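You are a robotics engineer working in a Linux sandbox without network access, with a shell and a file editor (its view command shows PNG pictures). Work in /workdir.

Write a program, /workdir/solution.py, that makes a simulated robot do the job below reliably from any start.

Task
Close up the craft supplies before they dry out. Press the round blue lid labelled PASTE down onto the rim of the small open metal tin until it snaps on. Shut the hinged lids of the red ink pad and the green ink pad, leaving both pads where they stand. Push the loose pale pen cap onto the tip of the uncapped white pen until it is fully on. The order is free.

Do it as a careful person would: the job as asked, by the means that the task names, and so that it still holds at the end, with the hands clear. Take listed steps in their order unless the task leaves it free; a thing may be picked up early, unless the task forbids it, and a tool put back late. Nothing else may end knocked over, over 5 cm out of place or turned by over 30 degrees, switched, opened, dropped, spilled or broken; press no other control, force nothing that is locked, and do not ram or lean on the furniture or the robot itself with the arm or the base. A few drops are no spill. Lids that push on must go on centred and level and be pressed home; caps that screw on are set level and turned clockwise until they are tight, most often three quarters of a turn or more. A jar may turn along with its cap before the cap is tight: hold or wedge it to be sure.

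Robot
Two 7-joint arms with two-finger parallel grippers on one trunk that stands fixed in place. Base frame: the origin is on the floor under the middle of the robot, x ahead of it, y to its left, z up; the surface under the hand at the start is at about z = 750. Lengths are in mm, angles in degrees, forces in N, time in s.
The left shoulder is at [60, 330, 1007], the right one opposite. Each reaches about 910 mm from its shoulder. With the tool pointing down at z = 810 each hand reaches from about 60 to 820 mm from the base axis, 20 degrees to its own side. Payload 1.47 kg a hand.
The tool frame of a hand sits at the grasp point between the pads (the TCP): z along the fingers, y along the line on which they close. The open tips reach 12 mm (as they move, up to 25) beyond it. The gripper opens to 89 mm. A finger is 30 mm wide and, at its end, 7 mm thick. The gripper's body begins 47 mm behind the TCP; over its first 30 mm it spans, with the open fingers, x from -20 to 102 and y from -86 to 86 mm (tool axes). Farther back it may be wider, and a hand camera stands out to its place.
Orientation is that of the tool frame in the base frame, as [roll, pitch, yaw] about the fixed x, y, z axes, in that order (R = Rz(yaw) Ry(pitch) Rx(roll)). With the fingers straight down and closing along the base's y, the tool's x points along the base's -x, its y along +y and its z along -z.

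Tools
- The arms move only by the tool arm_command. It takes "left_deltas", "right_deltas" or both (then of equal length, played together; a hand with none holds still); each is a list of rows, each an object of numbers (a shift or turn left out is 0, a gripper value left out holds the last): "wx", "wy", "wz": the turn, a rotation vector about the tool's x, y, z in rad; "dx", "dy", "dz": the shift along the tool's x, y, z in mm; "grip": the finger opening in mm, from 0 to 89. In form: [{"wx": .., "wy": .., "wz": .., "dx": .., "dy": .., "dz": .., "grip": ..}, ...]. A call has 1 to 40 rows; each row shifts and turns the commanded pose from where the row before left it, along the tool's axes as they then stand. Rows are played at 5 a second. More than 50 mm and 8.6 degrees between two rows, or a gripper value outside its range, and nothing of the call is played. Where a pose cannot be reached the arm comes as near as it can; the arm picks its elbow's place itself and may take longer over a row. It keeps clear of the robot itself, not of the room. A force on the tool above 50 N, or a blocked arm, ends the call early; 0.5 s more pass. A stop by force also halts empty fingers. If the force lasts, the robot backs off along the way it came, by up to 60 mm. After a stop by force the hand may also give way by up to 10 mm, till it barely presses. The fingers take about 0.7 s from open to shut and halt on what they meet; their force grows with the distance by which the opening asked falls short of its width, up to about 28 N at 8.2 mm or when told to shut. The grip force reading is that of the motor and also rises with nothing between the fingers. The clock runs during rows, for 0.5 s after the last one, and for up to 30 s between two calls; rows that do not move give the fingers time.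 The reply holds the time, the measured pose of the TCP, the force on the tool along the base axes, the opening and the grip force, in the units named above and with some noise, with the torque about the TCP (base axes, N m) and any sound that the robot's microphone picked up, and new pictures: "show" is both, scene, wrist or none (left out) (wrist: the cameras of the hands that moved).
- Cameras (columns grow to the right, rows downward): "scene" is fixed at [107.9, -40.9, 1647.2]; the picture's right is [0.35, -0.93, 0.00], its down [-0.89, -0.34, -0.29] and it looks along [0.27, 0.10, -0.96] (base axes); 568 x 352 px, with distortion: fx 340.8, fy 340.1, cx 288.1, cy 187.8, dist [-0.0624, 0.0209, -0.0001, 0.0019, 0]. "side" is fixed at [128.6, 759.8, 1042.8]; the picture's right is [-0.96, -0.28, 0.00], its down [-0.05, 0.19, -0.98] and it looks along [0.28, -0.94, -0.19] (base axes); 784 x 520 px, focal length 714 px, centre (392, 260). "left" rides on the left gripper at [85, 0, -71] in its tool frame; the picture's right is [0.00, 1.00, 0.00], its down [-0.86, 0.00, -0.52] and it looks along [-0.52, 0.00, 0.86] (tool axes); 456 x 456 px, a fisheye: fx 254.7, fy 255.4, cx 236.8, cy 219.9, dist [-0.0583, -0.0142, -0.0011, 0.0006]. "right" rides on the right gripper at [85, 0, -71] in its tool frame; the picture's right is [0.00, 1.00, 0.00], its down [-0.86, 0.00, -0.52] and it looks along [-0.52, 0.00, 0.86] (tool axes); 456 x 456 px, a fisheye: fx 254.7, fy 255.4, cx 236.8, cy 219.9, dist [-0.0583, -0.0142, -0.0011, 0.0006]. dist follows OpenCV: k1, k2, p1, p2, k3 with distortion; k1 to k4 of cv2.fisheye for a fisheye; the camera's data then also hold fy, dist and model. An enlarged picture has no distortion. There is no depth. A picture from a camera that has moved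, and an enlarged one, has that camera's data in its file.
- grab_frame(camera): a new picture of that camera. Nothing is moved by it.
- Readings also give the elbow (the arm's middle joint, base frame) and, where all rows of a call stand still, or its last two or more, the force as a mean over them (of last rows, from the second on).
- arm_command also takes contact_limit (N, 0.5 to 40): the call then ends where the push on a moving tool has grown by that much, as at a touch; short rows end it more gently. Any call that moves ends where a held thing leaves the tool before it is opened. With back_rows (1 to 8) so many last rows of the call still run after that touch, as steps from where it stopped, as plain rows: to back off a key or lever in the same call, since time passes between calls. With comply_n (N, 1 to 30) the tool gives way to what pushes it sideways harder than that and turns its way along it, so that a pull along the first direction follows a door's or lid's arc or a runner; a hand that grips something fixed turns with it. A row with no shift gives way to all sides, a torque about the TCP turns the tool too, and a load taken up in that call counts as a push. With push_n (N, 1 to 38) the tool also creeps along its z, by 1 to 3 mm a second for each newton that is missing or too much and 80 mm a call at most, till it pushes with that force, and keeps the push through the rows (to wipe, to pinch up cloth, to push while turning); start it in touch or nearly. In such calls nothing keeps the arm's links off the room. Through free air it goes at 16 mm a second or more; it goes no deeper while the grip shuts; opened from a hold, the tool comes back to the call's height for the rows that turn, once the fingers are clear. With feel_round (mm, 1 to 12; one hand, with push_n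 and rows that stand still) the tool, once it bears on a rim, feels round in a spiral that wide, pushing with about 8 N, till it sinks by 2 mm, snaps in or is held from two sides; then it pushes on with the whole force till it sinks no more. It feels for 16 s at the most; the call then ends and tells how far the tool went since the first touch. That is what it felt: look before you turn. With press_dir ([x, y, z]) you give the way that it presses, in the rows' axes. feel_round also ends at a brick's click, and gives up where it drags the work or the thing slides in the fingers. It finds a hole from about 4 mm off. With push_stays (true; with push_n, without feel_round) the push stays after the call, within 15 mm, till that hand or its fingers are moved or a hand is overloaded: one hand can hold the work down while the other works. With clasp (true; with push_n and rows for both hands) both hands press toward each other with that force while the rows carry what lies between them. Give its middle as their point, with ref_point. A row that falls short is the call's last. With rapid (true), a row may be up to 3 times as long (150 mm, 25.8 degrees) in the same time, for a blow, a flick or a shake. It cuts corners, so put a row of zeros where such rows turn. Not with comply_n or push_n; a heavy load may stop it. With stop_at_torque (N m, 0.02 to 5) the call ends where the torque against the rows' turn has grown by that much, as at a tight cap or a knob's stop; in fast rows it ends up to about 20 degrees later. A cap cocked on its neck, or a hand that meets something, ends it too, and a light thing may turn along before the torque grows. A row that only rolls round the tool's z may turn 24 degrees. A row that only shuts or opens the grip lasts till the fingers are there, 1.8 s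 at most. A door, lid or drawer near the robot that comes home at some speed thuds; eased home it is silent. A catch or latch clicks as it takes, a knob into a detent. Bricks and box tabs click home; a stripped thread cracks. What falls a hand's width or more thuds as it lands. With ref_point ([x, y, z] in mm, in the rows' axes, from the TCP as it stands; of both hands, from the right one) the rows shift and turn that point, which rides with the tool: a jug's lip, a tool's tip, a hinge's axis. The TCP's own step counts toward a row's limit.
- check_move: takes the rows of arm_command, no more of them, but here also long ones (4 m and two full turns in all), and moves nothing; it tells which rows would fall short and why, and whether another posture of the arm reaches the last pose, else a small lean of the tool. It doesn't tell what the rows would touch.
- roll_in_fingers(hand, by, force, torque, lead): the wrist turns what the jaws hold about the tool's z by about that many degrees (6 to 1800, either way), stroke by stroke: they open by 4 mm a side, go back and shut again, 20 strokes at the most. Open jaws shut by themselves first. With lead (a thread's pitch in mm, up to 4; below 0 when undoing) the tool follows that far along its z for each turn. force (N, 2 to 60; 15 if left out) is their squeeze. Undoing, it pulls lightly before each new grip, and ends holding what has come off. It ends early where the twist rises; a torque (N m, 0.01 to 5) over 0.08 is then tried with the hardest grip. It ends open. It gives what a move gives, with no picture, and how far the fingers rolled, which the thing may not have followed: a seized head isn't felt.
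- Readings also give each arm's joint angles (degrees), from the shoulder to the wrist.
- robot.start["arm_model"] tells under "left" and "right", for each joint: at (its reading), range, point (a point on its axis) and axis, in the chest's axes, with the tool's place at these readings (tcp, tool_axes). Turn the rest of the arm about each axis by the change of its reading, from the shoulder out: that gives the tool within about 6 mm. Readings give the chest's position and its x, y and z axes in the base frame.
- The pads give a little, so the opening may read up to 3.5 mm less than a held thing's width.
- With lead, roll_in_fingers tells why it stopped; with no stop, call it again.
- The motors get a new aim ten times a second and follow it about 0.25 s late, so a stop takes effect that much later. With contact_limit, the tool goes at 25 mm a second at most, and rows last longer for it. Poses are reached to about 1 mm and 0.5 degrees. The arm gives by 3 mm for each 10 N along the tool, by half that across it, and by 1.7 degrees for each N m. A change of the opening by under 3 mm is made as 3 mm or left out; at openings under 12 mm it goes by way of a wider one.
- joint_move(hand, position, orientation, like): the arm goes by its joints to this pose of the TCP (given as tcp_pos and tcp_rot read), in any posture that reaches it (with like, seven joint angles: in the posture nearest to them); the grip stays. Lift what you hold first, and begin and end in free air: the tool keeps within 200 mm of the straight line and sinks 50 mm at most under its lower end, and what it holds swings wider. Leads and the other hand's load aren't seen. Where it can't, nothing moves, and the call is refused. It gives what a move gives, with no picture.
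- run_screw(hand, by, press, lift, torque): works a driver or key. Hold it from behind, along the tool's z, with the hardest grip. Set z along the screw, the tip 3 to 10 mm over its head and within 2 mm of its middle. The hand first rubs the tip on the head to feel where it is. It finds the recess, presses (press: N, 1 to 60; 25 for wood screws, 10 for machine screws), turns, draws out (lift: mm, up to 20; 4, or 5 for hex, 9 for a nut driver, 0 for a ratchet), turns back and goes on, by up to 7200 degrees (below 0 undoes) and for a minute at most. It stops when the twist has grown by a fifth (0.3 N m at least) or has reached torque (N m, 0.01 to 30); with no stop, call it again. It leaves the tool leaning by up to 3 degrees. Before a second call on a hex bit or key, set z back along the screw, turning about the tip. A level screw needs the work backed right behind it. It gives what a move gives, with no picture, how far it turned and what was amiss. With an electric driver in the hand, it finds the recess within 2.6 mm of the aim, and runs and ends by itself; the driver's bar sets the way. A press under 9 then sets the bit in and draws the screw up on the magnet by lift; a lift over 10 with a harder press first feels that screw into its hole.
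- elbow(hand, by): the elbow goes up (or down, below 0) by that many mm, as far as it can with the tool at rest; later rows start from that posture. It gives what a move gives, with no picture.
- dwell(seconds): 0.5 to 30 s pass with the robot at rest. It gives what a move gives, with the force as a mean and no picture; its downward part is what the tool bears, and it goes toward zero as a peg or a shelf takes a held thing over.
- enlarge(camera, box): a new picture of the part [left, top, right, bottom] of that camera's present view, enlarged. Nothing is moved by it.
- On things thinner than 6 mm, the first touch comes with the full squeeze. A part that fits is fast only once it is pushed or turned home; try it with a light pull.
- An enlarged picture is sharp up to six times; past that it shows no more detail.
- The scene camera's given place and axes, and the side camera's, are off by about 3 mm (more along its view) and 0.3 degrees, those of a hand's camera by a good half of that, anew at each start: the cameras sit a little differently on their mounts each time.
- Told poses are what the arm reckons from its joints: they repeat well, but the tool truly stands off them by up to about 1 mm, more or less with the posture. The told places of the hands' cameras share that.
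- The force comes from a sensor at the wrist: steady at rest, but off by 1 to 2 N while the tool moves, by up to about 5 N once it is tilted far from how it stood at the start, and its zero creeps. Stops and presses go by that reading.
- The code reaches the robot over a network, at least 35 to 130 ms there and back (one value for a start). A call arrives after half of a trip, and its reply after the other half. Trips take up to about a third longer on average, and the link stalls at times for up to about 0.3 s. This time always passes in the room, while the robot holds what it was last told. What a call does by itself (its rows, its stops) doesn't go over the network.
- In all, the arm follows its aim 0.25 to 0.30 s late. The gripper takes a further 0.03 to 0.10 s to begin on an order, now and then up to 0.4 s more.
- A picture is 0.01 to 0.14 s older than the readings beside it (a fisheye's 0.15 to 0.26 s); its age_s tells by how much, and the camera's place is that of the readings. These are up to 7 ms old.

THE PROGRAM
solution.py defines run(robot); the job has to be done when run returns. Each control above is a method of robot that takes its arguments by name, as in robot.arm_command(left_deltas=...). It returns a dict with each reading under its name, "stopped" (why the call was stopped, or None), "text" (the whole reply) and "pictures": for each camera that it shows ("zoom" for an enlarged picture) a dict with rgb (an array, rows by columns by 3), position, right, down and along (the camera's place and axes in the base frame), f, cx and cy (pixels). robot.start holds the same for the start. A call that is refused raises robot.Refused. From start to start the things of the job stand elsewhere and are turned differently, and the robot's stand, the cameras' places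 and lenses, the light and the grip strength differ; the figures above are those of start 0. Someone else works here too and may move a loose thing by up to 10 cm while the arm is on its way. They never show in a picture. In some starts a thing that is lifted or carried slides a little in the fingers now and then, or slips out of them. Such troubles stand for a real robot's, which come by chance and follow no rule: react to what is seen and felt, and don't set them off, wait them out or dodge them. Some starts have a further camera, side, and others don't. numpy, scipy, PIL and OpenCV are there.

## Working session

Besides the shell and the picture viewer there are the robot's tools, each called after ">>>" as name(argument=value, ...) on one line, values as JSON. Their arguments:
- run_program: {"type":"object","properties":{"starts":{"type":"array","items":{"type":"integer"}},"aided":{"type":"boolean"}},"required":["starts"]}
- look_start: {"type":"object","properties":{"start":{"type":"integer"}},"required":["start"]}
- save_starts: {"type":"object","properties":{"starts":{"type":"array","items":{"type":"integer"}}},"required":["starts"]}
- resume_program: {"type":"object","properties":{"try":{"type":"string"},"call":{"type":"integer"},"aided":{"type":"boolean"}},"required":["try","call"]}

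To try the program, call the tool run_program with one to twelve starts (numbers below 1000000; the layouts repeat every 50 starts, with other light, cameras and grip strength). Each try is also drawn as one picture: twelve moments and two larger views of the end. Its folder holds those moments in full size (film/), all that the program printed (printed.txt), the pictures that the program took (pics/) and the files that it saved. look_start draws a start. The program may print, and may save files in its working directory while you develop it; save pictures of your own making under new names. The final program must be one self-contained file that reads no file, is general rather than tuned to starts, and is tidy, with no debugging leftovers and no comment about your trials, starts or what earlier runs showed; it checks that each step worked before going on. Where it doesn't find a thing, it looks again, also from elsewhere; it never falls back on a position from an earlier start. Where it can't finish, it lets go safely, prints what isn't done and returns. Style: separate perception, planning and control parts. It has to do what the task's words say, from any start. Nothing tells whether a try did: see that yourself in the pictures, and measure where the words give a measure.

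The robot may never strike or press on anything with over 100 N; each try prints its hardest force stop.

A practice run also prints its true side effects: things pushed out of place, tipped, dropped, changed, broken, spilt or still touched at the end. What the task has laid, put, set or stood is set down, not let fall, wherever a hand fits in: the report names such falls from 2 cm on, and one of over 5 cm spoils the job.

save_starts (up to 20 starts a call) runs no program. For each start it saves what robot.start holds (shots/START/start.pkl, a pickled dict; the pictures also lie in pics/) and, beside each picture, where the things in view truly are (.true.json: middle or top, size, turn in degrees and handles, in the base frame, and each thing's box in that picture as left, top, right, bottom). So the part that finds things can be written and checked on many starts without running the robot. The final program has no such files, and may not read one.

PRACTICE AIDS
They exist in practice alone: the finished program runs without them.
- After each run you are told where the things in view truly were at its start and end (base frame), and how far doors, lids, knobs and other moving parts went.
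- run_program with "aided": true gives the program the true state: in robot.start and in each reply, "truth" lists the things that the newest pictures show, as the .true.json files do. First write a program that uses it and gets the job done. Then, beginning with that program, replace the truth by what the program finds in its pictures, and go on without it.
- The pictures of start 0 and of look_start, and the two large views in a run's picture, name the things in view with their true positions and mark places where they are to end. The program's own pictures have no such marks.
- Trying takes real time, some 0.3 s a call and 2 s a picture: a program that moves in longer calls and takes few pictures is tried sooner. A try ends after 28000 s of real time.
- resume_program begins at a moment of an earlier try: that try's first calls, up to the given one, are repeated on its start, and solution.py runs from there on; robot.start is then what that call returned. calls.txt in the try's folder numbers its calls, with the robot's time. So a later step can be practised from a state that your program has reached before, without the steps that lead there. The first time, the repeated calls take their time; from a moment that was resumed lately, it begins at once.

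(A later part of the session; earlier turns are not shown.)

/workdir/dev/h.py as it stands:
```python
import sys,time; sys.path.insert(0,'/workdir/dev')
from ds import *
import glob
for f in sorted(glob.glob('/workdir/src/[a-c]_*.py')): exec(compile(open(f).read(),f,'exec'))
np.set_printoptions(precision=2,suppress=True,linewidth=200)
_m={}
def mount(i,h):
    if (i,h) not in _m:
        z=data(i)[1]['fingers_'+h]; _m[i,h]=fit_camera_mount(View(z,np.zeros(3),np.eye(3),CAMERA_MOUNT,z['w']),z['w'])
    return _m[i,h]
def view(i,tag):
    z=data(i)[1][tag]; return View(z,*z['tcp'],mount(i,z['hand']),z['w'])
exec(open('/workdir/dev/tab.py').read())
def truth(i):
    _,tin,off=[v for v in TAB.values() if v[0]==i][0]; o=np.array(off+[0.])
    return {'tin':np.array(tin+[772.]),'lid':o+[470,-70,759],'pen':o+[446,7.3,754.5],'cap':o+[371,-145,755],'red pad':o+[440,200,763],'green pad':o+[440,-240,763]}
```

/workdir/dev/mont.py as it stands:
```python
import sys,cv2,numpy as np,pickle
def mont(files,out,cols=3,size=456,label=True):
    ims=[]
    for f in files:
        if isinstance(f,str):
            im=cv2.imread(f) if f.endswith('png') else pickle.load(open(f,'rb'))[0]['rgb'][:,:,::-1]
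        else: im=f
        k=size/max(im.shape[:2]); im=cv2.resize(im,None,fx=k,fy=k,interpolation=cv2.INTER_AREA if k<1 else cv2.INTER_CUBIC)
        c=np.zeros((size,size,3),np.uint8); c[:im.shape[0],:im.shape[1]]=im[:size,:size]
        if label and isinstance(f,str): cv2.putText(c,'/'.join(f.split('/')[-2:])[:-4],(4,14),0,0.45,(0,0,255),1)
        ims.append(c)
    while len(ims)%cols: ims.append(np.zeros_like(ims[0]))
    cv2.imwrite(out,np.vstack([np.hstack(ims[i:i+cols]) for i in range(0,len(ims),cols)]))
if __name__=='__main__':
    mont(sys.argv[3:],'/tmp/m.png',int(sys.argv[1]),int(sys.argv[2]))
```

>>> run_program(starts=[40,41,42,43,44])

```text
start 40: the program ran to its end; ended at 305 s after 192 calls; force stops 0; side effects: none; picture: runs/036_start40/film.png
truly, at the start (base frame, mm): paste tin middle [596.0, -40.0, 761.0], turned -170.0 degrees; lid of the red ink pad middle [429.0, 250.0, 789.0], turned to 95.0 degrees (shut 0.0, open 125.0); lid of the green ink pad middle [428.0, -190.0, 789.0], turned to 95.0 degrees (shut 0.0, open 125.0); white pen middle [396.0, 58.0, 754.0], turned -102.0 degrees; robin sticker middle [615.0, -191.0, 753.0], its own corners [[603.0, -181.0, 753.0], [604.0, -208.0, 753.0], [624.0, -205.0, 753.0], [625.0, -177.0, 753.0]], 100% lying open; scrap of backing paper middle [535.0, -235.0, 751.0], its own corners [[515.0, -219.0, 752.0], [523.0, -258.0, 752.0], [555.0, -251.0, 751.0], [546.0, -212.0, 751.0]], 100% lying open; fir tree sticker middle [653.0, -211.0, 753.0], its own corners [[640.0, -197.0, 753.0], [639.0, -216.0, 753.0], [666.0, -223.0, 753.0], [666.0, -206.0, 753.0]], 100% lying open; scrap of backing paper middle [560.0, -280.0, 751.0], its own corners [[544.0, -255.0,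 752.0], [531.0, -273.0, 752.0], [576.0, -305.0, 753.0], [589.0, -287.0, 753.0]], 100% lying open; buy gifts sticker middle [567.0, -163.0, 753.0], its own corners [[566.0, -150.0, 753.0], [555.0, -179.0, 753.0], [568.0, -175.0, 753.0], [580.0, -146.0, 753.0]], 100% lying open; pink flower sticker middle [599.0, 225.0, 771.0], its own corners [[591.0, 238.0, 771.0], [587.0, 218.0, 770.0], [607.0, 213.0, 771.0], [610.0, 233.0, 771.0]], 100% lying open; sticker palette board middle [624.0, -171.0, 751.0], turned -117.0 degrees; leaf sticker middle [580.0, 251.0, 771.0], its own corners [[573.0, 264.0, 771.0], [573.0, 247.0, 770.0], [587.0, 237.0, 771.0], [586.0, 254.0, 771.0]], 100% lying open; bake cookies sticker middle [604.0, -139.0, 753.0], its own corners [[604.0, -124.0, 753.0], [590.0, -159.0, 753.0], [604.0, -153.0, 753.0], [618.0, -118.0, 753.0]], 100% lying open; holly sticker middle [636.0, -150.0, 753.0], its own corners [[627.0, -143.0, 753.0], [631.0, -166.0, 753.0], [640.0, -165.0, 753.0], [646.0, -137.0, 753.0]], 100% lying open; wrap presents sticker middle [675.0, -170.0, 753.0], its own corners [[665.0, -158.0, 753.0], [663.0, -179.0, 753.0], [684.0, -181.0, 753.0], [686.0, -160.0, 753.0]], 100% lying open; amber flower sticker middle [608.0, 267.0, 771.0], its own corners [[598.0, 279.0, 771.0], [596.0, 258.0, 771.0], [622.0, 261.0, 772.0], [619.0, 276.0, 772.0]], 100% lying open
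truly, at the end (base frame, mm): paste tin middle [595.0, -41.0, 761.0], turned -170.0 degrees; lid of the red ink pad middle [389.0, 249.0, 765.0], turned to -0.0 degrees (shut 0.0, open 125.0); lid of the green ink pad middle [389.0, -189.0, 765.0], turned to -0.0 degrees (shut 0.0, open 125.0); white pen middle [386.0, 55.0, 755.0], turned 77.0 degrees; red ink pad middle [389.0, 249.0, 756.0], turned -90.0 degrees; orange flower sticker middle [577.0, 294.0, 771.0], its own corners [[564.0, 302.0, 771.0], [562.0, 289.0, 771.0], [588.0, 285.0, 771.0], [586.0, 304.0, 771.0]], 100% lying open; green ink pad middle [389.0, -189.0, 756.0], turned -90.0 degrees; scrap of backing paper middle [560.0, -280.0, 751.0], its own corners [[544.0, -255.0, 752.0], [531.0, -273.0, 752.0], [576.0, -305.0, 753.0], [589.0, -287.0, 753.0]], 100% lying open; cover of the dark sticker book middle [609.0, 447.0, 760.0], turned to -0.0 degrees (shut 0.0, open 183.0); scrap of backing paper middle [535.0, -235.0, 751.0], its own corners [[515.0, -219.0, 752.0], [523.0, -258.0, 752.0], [555.0, -251.0, 751.0], [546.0, -212.0, 751.0]], 100% lying open; dark sticker book middle [609.0, 446.0, 755.0], turned -57.0 degrees; olive sprig sticker middle [613.0, 309.0, 772.0], its own corners [[605.0, 323.0, 772.0], [603.0, 294.0, 772.0], [620.0, 298.0, 772.0], [624.0, 323.0, 772.0]], 100% lying open; leaf sticker middle [580.0, 251.0, 771.0], its own corners [[573.0, 264.0, 771.0], [573.0, 247.0, 770.0], [587.0, 237.0, 771.0], [586.0, 254.0, 771.0]], 100% lying open; amber flower sticker middle [608.0, 267.0, 771.0], its own corners [[598.0, 279.0, 771.0], [596.0, 258.0, 771.0], [622.0, 261.0, 772.0], [619.0, 276.0, 772.0]], 100% lying open; amber flower sticker middle [640.0, 336.0, 773.0], its own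 corners [[630.0, 346.0, 773.0], [630.0, 326.0, 772.0], [650.0, 326.0, 773.0], [655.0, 340.0, 773.0]], 100% lying open; pink flower sticker middle [599.0, 225.0, 771.0], its own corners [[591.0, 238.0, 771.0], [587.0, 218.0, 770.0], [607.0, 213.0, 771.0], [610.0, 233.0, 771.0]], 100% lying open
truly, parts that move: lid of the red ink pad turns from 0 (shut) to 125 (open) degrees: 95 at the start, -0 to 95 on the way, -0 at the end; lid of the green ink pad turns from 0 (shut) to 125 (open) degrees: 95 at the start, -0 to 95 on the way, -0 at the end; cover of the dark sticker book turns from 0 (shut) to 183 (open) degrees: -0 at the start, -0 to -0 on the way, -0 at the end; sprung leg of the tweezers turns from 0 (shut) to 4 (open) degrees: -0 at the start, -0 to -0 on the way, -0 at the end
Done shutting the green ink pad (heard: click).
Done shutting the red ink pad (heard: click).
Done closing the paste tin (heard: snap).
Done capping the pen (heard: snap).
Everything is closed.

start 41: the program ran to its end; ended at 278 s after 187 calls; force stops 0; side effects: none; picture: runs/036_start41/film.png
truly, at the start (base frame, mm): paste tin middle [625.0, 10.0, 761.0], turned 22.0 degrees; lid of the red ink pad middle [479.0, 200.0, 789.0], turned to 95.0 degrees (shut 0.0, open 125.0); lid of the green ink pad middle [478.0, -240.0, 789.0], turned to 95.0 degrees (shut 0.0, open 125.0); white pen middle [446.0, 7.0, 754.0], turned -102.0 degrees; green ink pad middle [440.0, -240.0, 756.0], turned -90.0 degrees; scrap of backing paper middle [585.0, -285.0, 751.0], its own corners [[565.0, -269.0, 752.0], [573.0, -308.0, 752.0], [605.0, -301.0, 751.0], [596.0, -262.0, 751.0]], 100% lying open; red ink pad middle [440.0, 200.0, 756.0], turned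 -90.0 degrees; scrap of backing paper middle [610.0, -330.0, 751.0], its own corners [[594.0, -305.0, 752.0], [581.0, -323.0, 752.0], [626.0, -355.0, 753.0], [639.0, -337.0, 753.0]], 100% lying open; buy gifts sticker middle [617.0, -213.0, 753.0], its own corners [[616.0, -200.0, 753.0], [605.0, -229.0, 753.0], [618.0, -225.0, 753.0], [630.0, -196.0, 753.0]], 100% lying open; white pen cap middle [371.0, -145.0, 755.0], turned -180.0 degrees; robin sticker middle [665.0, -241.0, 753.0], its own corners [[653.0, -231.0, 753.0], [654.0, -258.0, 753.0], [674.0, -255.0, 753.0], [675.0, -227.0, 753.0]], 100% lying open; bake cookies sticker middle [654.0, -189.0, 753.0], its own corners [[654.0, -174.0, 753.0], [640.0, -209.0, 753.0], [654.0, -203.0, 753.0], [668.0, -168.0, 753.0]], 100% lying open; paste tin lid middle [470.0, -70.0, 754.0], turned -90.0 degrees; sticker palette board middle [674.0, -221.0, 751.0], turned -117.0 degrees; leaf sticker middle [630.0, 201.0, 771.0], its own corners [[623.0, 214.0, 771.0], [623.0, 197.0, 770.0], [637.0, 187.0, 771.0], [636.0, 204.0, 771.0]], 100% lying open; pink flower sticker middle [649.0, 175.0, 771.0], its own corners [[641.0, 188.0, 771.0], [637.0, 168.0, 770.0], [657.0, 163.0, 771.0], [660.0, 183.0, 771.0]], 100% lying open
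truly, at the end (base frame, mm): paste tin middle [625.0, 11.0, 761.0], turned 22.0 degrees; lid of the red ink pad middle [438.0, 200.0, 765.0], turned to -0.0 degrees (shut 0.0, open 125.0); lid of the green ink pad middle [438.0, -240.0, 765.0], turned to -0.0 degrees (shut 0.0, open 125.0); white pen middle [437.0, 7.0, 755.0], turned 77.0 degrees; green ink pad middle [438.0, -240.0, 756.0], turned -90.0 degrees; red ink pad middle [438.0, 200.0, 756.0], turned -90.0 degrees; scrap of backing paper middle [585.0, -285.0, 751.0], its own corners [[565.0, -269.0, 752.0], [573.0, -308.0, 752.0], [605.0, -301.0, 751.0], [596.0, -262.0, 751.0]], 100% lying open; scrap of backing paper middle [610.0, -330.0, 751.0], its own corners [[594.0, -305.0, 752.0], [581.0, -323.0, 752.0], [626.0, -355.0, 753.0], [639.0, -337.0, 753.0]], 100% lying open; cover of the dark sticker book middle [659.0, 397.0, 760.0], turned to -0.0 degrees (shut 0.0, open 183.0); dark sticker book middle [659.0, 396.0, 755.0], turned -57.0 degrees; orange flower sticker middle [627.0, 244.0, 771.0], its own corners [[614.0, 252.0, 771.0], [612.0, 239.0, 771.0], [638.0, 235.0, 771.0], [636.0, 254.0, 771.0]], 100% lying open; buy gifts sticker middle [617.0, -213.0, 753.0], its own corners [[616.0, -200.0, 753.0], [605.0, -229.0, 753.0], [618.0, -225.0, 753.0], [630.0, -196.0, 753.0]], 100% lying open; olive sprig sticker middle [663.0, 259.0, 772.0], its own corners [[655.0, 273.0, 772.0], [653.0, 244.0, 772.0], [670.0, 248.0, 772.0], [674.0, 273.0, 772.0]], 100% lying open; leaf sticker middle [630.0, 201.0, 771.0], its own corners [[623.0, 214.0, 771.0], [623.0, 197.0, 770.0], [637.0, 187.0, 771.0], [636.0, 204.0, 771.0]], 100% lying open; red gift tag middle [620.0, 600.0, 751.0], turned -82.0 degrees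; amber flower sticker middle [690.0, 286.0, 773.0], its own corners [[680.0, 296.0, 773.0], [680.0, 276.0, 772.0], [700.0, 276.0, 773.0], [705.0, 290.0, 773.0]], 100% lying open
truly, parts that move: lid of the red ink pad turns from 0 (shut) to 125 (open) degrees: 95 at the start, -0 to 95 on the way, -0 at the end; lid of the green ink pad turns from 0 (shut) to 125 (open) degrees: 95 at the start, -0 to 95 on the way, -0 at the end; cover of the dark sticker book turns from 0 (shut) to 183 (open) degrees: -0 at the start, -0 to -0 on the way, -0 at the end
Done shutting the green ink pad (heard: click).
Done shutting the red ink pad (heard: click).
Done closing the paste tin (heard: snap).
Done capping the pen (heard: snap).
Everything is closed.

start 42: the program ran to its end; ended at 282 s after 184 calls; force stops 0; side effects: none; picture: runs/036_start42/film.png
truly, at the start (base frame, mm): paste tin middle [459.0, 89.0, 761.0], turned -119.0 degrees; lid of the red ink pad middle [479.0, 200.0, 789.0], turned to 95.0 degrees (shut 0.0, open 125.0); lid of the green ink pad middle [478.0, -240.0, 789.0], turned to 95.0 degrees (shut 0.0, open 125.0); white pen middle [446.0, 7.0, 754.0], turned -102.0 degrees; green ink pad middle [440.0, -240.0, 756.0], turned -90.0 degrees; scrap of backing paper middle [585.0, -285.0, 751.0], its own corners [[565.0, -269.0, 752.0], [573.0, -308.0, 752.0], [605.0, -301.0, 751.0], [596.0, -262.0, 751.0]], 100% lying open; scrap of backing paper middle [610.0, -330.0, 751.0], its own corners [[594.0, -305.0, 752.0], [581.0, -323.0, 752.0], [626.0, -355.0, 753.0], [639.0, -337.0, 753.0]], 100% lying open; buy gifts sticker middle [617.0, -213.0, 753.0], its own corners [[616.0, -200.0, 753.0], [605.0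, -229.0, 753.0], [618.0, -225.0, 753.0], [630.0, -196.0, 753.0]], 100% lying open; red ink pad middle [440.0, 200.0, 756.0], turned -90.0 degrees; robin sticker middle [665.0, -241.0, 753.0], its own corners [[653.0, -231.0, 753.0], [654.0, -258.0, 753.0], [674.0, -255.0, 753.0], [675.0, -227.0, 753.0]], 100% lying open; white pen cap middle [371.0, -145.0, 755.0], turned -180.0 degrees; bake cookies sticker middle [654.0, -189.0, 753.0], its own corners [[654.0, -174.0, 753.0], [640.0, -209.0, 753.0], [654.0, -203.0, 753.0], [668.0, -168.0, 753.0]], 100% lying open; sticker palette board middle [674.0, -221.0, 751.0], turned -117.0 degrees; fir tree sticker middle [703.0, -261.0, 753.0], its own corners [[690.0, -247.0, 753.0], [689.0, -266.0, 753.0], [716.0, -273.0, 753.0], [716.0, -256.0, 753.0]], 100% lying open; holly sticker middle [686.0, -200.0, 753.0], its own corners [[677.0, -193.0, 753.0], [681.0, -217.0, 753.0], [690.0, -215.0, 753.0], [696.0, -187.0, 753.0]], 100% lying open; paste tin lid middle [470.0, -70.0, 754.0], turned -90.0 degrees
truly, at the end (base frame, mm): paste tin middle [459.0, 89.0, 761.0], turned -119.0 degrees; lid of the red ink pad middle [439.0, 200.0, 765.0], turned to -0.0 degrees (shut 0.0, open 125.0); lid of the green ink pad middle [438.0, -240.0, 765.0], turned to -0.0 degrees (shut 0.0, open 125.0); white pen middle [437.0, 8.0, 755.0], turned -100.0 degrees; green ink pad middle [438.0, -240.0, 756.0], turned -89.0 degrees; red ink pad middle [439.0, 200.0, 756.0], turned -90.0 degrees; scrap of backing paper middle [585.0, -285.0, 751.0], its own corners [[565.0, -269.0, 752.0], [573.0, -308.0, 752.0], [605.0, -301.0, 751.0], [596.0, -262.0, 751.0]], 100% lying open; scrap of backing paper middle [610.0, -330.0, 751.0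], its own corners [[594.0, -305.0, 752.0], [581.0, -323.0, 752.0], [626.0, -355.0, 753.0], [639.0, -337.0, 753.0]], 100% lying open; cover of the dark sticker book middle [659.0, 397.0, 760.0], turned to -0.0 degrees (shut 0.0, open 183.0); dark sticker book middle [659.0, 396.0, 755.0], turned -57.0 degrees; orange flower sticker middle [627.0, 244.0, 771.0], its own corners [[614.0, 252.0, 771.0], [612.0, 239.0, 771.0], [638.0, 235.0, 771.0], [636.0, 254.0, 771.0]], 100% lying open; buy gifts sticker middle [617.0, -213.0, 753.0], its own corners [[616.0, -200.0, 753.0], [605.0, -229.0, 753.0], [618.0, -225.0, 753.0], [630.0, -196.0, 753.0]], 100% lying open; olive sprig sticker middle [663.0, 259.0, 772.0], its own corners [[655.0, 273.0, 772.0], [653.0, 244.0, 772.0], [670.0, 248.0, 772.0], [674.0, 273.0, 772.0]], 100% lying open; paste tin lid middle [459.0, 89.0, 771.0], turned 50.0 degrees; leaf sticker middle [630.0, 201.0, 771.0], its own corners [[623.0, 214.0, 771.0], [623.0, 197.0, 770.0], [637.0, 187.0, 771.0], [636.0, 204.0, 771.0]], 100% lying open; red gift tag middle [620.0, 600.0, 751.0], turned -82.0 degrees
truly, parts that move: lid of the red ink pad turns from 0 (shut) to 125 (open) degrees: 95 at the start, -0 to 95 on the way, -0 at the end; lid of the green ink pad turns from 0 (shut) to 125 (open) degrees: 95 at the start, -0 to 95 on the way, -0 at the end; cover of the dark sticker book turns from 0 (shut) to 183 (open) degrees: -0 at the start, -0 to -0 on the way, -0 at the end
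Done shutting the green ink pad (heard: click).
Done shutting the red ink pad (heard: click).
Done closing the paste tin (heard: snap).
Done capping the pen (heard: snap).
Everything is closed.

start 43: the program ran to its end; ended at 339 s after 213 calls; force stops 0; side effects: none; picture: runs/036_start43/film.png
truly, at the start (base frame, mm): paste tin middle [623.0, -5.0, 761.0], turned 156.0 degrees; lid of the red ink pad middle [529.0, 200.0, 789.0], turned to 95.0 degrees (shut 0.0, open 125.0); lid of the green ink pad middle [528.0, -240.0, 789.0], turned to 95.0 degrees (shut 0.0, open 125.0); white pen middle [496.0, 7.0, 754.0], turned -102.0 degrees; white pen cap middle [421.0, -145.0, 755.0], turned -180.0 degrees; green ink pad middle [490.0, -240.0, 756.0], turned -90.0 degrees; paste tin lid middle [520.0, -70.0, 754.0], turned -90.0 degrees; red ink pad middle [490.0, 200.0, 756.0], turned -90.0 degrees; scrap of backing paper middle [635.0, -285.0, 751.0], its own corners [[615.0, -269.0, 752.0], [623.0, -308.0, 752.0], [655.0, -301.0, 751.0], [646.0, -262.0, 751.0]], 100% lying open; buy gifts sticker middle [667.0, -213.0, 753.0], its own corners [[666.0, -200.0, 753.0], [655.0, -230.0, 753.0], [668.0, -225.0, 753.0], [680.0, -196.0, 753.0]], 100% lying open; leaf sticker middle [680.0, 201.0, 771.0], its own corners [[673.0, 214.0, 771.0], [673.0, 197.0, 770.0], [687.0, 187.0, 771.0], [686.0, 204.0, 771.0]], 100% lying open; bake cookies sticker middle [704.0, -189.0, 753.0], its own corners [[704.0, -174.0, 753.0], [690.0, -209.0, 753.0], [704.0, -203.0, 753.0], [718.0, -168.0, 753.0]], 100% lying open; orange flower sticker middle [677.0, 244.0, 771.0], its own corners [[664.0, 252.0, 771.0], [662.0, 239.0, 771.0], [688.0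, 235.0, 771.0], [686.0, 254.0, 771.0]], 100% lying open; pink flower sticker middle [699.0, 175.0, 771.0], its own corners [[691.0, 188.0, 771.0], [687.0, 168.0, 770.0], [707.0, 163.0, 771.0], [710.0, 183.0, 771.0]], 100% lying open; scrap of backing paper middle [660.0, -330.0, 751.0], its own corners [[644.0, -305.0, 752.0], [631.0, -323.0, 752.0], [676.0, -355.0, 753.0], [689.0, -337.0, 753.0]], 100% lying open; robin sticker middle [715.0, -241.0, 753.0], its own corners [[703.0, -231.0, 753.0], [704.0, -258.0, 753.0], [724.0, -255.0, 753.0], [725.0, -228.0, 753.0]], 100% lying open
truly, at the end (base frame, mm): paste tin middle [623.0, -5.0, 761.0], turned 156.0 degrees; lid of the red ink pad middle [489.0, 200.0, 765.0], turned to -0.0 degrees (shut 0.0, open 125.0); lid of the green ink pad middle [489.0, -240.0, 765.0], turned to -0.0 degrees (shut 0.0, open 125.0); white pen middle [488.0, 10.0, 755.0], turned 47.0 degrees; green ink pad middle [489.0, -240.0, 756.0], turned -90.0 degrees; red ink pad middle [489.0, 200.0, 756.0], turned -90.0 degrees; scrap of backing paper middle [635.0, -285.0, 751.0], its own corners [[615.0, -269.0, 752.0], [623.0, -308.0, 752.0], [655.0, -301.0, 751.0], [646.0, -262.0, 751.0]], 100% lying open; scrap of backing paper middle [660.0, -330.0, 751.0], its own corners [[644.0, -305.0, 752.0], [631.0, -323.0, 752.0], [676.0, -355.0, 753.0], [689.0, -337.0, 753.0]], 100% lying open; orange flower sticker middle [677.0, 244.0, 771.0], its own corners [[664.0, 252.0, 771.0], [662.0, 239.0, 771.0], [688.0, 235.0, 771.0], [686.0, 254.0, 771.0]], 100% lying open; cover of the dark sticker book middle [709.0, 397.0, 760.0], turned to -0.0 degrees (shut 0.0, open 183.0); dark sticker book middle [709.0, 396.0, 755.0], turned -57.0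 degrees; buy gifts sticker middle [667.0, -213.0, 753.0], its own corners [[666.0, -200.0, 753.0], [655.0, -230.0, 753.0], [668.0, -225.0, 753.0], [680.0, -196.0, 753.0]], 100% lying open; leaf sticker middle [680.0, 201.0, 771.0], its own corners [[673.0, 214.0, 771.0], [673.0, 197.0, 770.0], [687.0, 187.0, 771.0], [686.0, 204.0, 771.0]], 100% lying open; olive sprig sticker middle [713.0, 259.0, 772.0], its own corners [[705.0, 273.0, 772.0], [703.0, 244.0, 772.0], [720.0, 248.0, 772.0], [724.0, 273.0, 772.0]], 100% lying open; red gift tag middle [670.0, 600.0, 751.0], turned -82.0 degrees; amber flower sticker middle [708.0, 217.0, 771.0], its own corners [[698.0, 229.0, 771.0], [696.0, 208.0, 771.0], [722.0, 211.0, 772.0], [719.0, 226.0, 772.0]], 100% lying open
truly, parts that move: lid of the red ink pad turns from 0 (shut) to 125 (open) degrees: 95 at the start, -0 to 95 on the way, -0 at the end; lid of the green ink pad turns from 0 (shut) to 125 (open) degrees: 95 at the start, 0 to 95 on the way, -0 at the end; cover of the dark sticker book turns from 0 (shut) to 183 (open) degrees: -0 at the start, -0 to -0 on the way, -0 at the end
Done shutting the green ink pad (heard: click).
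Done shutting the red ink pad (heard: click).
Done closing the paste tin (heard: snap).
Done capping the pen (heard: snap).
Everything is closed.

start 44: the program ran to its end; ended at 378 s after 245 calls; force stops 0; side effects: none; picture: runs/036_start44/film.png
truly, at the start (base frame, mm): paste tin middle [364.0, 181.0, 761.0], turned 1.0 degrees; lid of the red ink pad middle [479.0, 250.0, 789.0], turned to 95.0 degrees (shut 0.0, open 125.0); lid of the green ink pad middle [478.0, -190.0, 789.0], turned to 95.0 degrees (shut 0.0, open 125.0); white pen middle [446.0, 57.0, 754.0], turned -102.0 degrees; green ink pad middle [440.0, -190.0, 756.0], turned -90.0 degrees; white pen cap middle [371.0, -95.0, 755.0], turned -180.0 degrees; red ink pad middle [440.0, 250.0, 756.0], turned -90.0 degrees; paste tin lid middle [470.0, -20.0, 754.0], turned -90.0 degrees; scrap of backing paper middle [585.0, -235.0, 751.0], its own corners [[565.0, -219.0, 752.0], [573.0, -258.0, 752.0], [605.0, -251.0, 751.0], [596.0, -212.0, 751.0]], 100% lying open; buy gifts sticker middle [617.0, -163.0, 753.0], its own corners [[616.0, -150.0, 753.0], [605.0, -179.0, 753.0], [618.0, -175.0, 753.0], [630.0, -146.0, 753.0]], 100% lying open; scrap of backing paper middle [610.0, -280.0, 751.0], its own corners [[594.0, -255.0, 752.0], [581.0, -273.0, 752.0], [626.0, -305.0, 753.0], [639.0, -287.0, 753.0]], 100% lying open; leaf sticker middle [630.0, 251.0, 771.0], its own corners [[623.0, 264.0, 771.0], [623.0, 247.0, 770.0], [637.0, 237.0, 771.0], [636.0, 254.0, 771.0]], 100% lying open; orange flower sticker middle [627.0, 294.0, 771.0], its own corners [[614.0, 302.0, 771.0], [612.0, 289.0, 771.0], [638.0, 285.0, 771.0], [636.0, 304.0, 771.0]], 100%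 lying open; bake cookies sticker middle [654.0, -139.0, 753.0], its own corners [[654.0, -124.0, 753.0], [640.0, -159.0, 753.0], [654.0, -153.0, 753.0], [668.0, -118.0, 753.0]], 100% lying open; pink flower sticker middle [649.0, 225.0, 771.0], its own corners [[641.0, 238.0, 771.0], [637.0, 218.0, 770.0], [657.0, 213.0, 771.0], [660.0, 233.0, 771.0]], 100% lying open; robin sticker middle [665.0, -191.0, 753.0], its own corners [[653.0, -181.0, 753.0], [654.0, -208.0, 753.0], [674.0, -205.0, 753.0], [675.0, -177.0, 753.0]], 100% lying open
truly, at the end (base frame, mm): paste tin middle [364.0, 181.0, 761.0], turned 1.0 degrees; lid of the red ink pad middle [439.0, 250.0, 765.0], turned to -0.0 degrees (shut 0.0, open 125.0); lid of the green ink pad middle [439.0, -190.0, 765.0], turned to -0.0 degrees (shut 0.0, open 125.0); white pen middle [437.0, 56.0, 756.0], turned -96.0 degrees; red ink pad middle [439.0, 250.0, 756.0], turned -90.0 degrees; paste tin lid middle [364.0, 181.0, 771.0], turned 30.0 degrees; green ink pad middle [439.0, -190.0, 756.0], turned -90.0 degrees; orange flower sticker middle [627.0, 294.0, 771.0], its own corners [[614.0, 302.0, 771.0], [612.0, 289.0, 771.0], [638.0, 285.0, 771.0], [636.0, 304.0, 771.0]], 100% lying open; scrap of backing paper middle [610.0, -280.0, 751.0], its own corners [[594.0, -255.0, 752.0], [581.0, -273.0, 752.0], [626.0, -305.0, 753.0], [639.0, -287.0, 753.0]], 100% lying open; scrap of backing paper middle [585.0, -235.0, 751.0], its own corners [[565.0, -219.0, 752.0], [573.0, -258.0, 752.0], [605.0, -251.0, 751.0], [596.0, -212.0, 751.0]], 100% lying open; cover of the dark sticker book middle [659.0, 447.0, 760.0], turned to -0.0 degrees (shut 0.0, open 183.0); leaf sticker middle [630.0, 251.0, 771.0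], its own corners [[623.0, 264.0, 771.0], [623.0, 247.0, 770.0], [637.0, 237.0, 771.0], [636.0, 254.0, 771.0]], 100% lying open; dark sticker book middle [659.0, 446.0, 755.0], turned -57.0 degrees; olive sprig sticker middle [663.0, 309.0, 772.0], its own corners [[655.0, 323.0, 772.0], [653.0, 294.0, 772.0], [670.0, 298.0, 772.0], [674.0, 323.0, 772.0]], 100% lying open; amber flower sticker middle [658.0, 267.0, 771.0], its own corners [[648.0, 279.0, 771.0], [646.0, 258.0, 771.0], [672.0, 261.0, 772.0], [669.0, 276.0, 772.0]], 100% lying open; amber flower sticker middle [690.0, 336.0, 773.0], its own corners [[680.0, 346.0, 773.0], [680.0, 326.0, 772.0], [700.0, 326.0, 773.0], [705.0, 340.0, 773.0]], 100% lying open
truly, parts that move: lid of the red ink pad turns from 0 (shut) to 125 (open) degrees: 95 at the start, -0 to 95 on the way, -0 at the end; lid of the green ink pad turns from 0 (shut) to 125 (open) degrees: 95 at the start, -0 to 95 on the way, -0 at the end; cover of the dark sticker book turns from 0 (shut) to 183 (open) degrees: -0 at the start, -0 to -0 on the way, -0 at the end
Done shutting the green ink pad (heard: click).
Done shutting the red ink pad (heard: click).
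Done closing the paste tin (heard: snap).
While capping the pen: the cap has slid in the fingers.
While capping the pen: the cap has slid in the fingers.
Done capping the pen (heard: snap).
Everything is closed.
```

```bash
cd /workdir && md5sum solution.py && python3 dev/verify.py runs/036_start4[0-4] && cp /tmp/m.png /tmp/v1.png && ls runs/036_start44/pics/*zoom.png | tail -9 && python3 dev/mont.py 4 380 $(ls runs/036_start44/pics/*zoom.png | tail -8) && cp /tmp/m.png /tmp/v2.png
```

```text
c05df5281728a8bd6f8c2a6fc3202a9f  solution.py
036_start40 lid z 777.9 -> 776.8 (sank 1.1) tilt 0.6 | cap overlap 42.5
036_start41 lid z 774.2 -> 773.0 (sank 1.2) tilt 0.7 | cap overlap 45.0
036_start42 lid z 778.8 -> 777.1 (sank 1.7) tilt 0.2 | cap overlap 42.8
036_start43 lid z 775.9 -> 774.6 (sank 1.3) tilt 0.6 | cap overlap 43.0
036_start44 lid z 776.8 -> 775.8 (sank 1.0) tilt 0.9 | cap overlap 44.3
runs/036_start44/pics/199_zoom.png
runs/036_start44/pics/201_zoom.png
runs/036_start44/pics/205_zoom.png
runs/036_start44/pics/207_zoom.png
runs/036_start44/pics/209_zoom.png
runs/036_start44/pics/213_zoom.png
runs/036_start44/pics/216_zoom.png
runs/036_start44/pics/234_zoom.png
runs/036_start44/pics/281_zoom.png
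```

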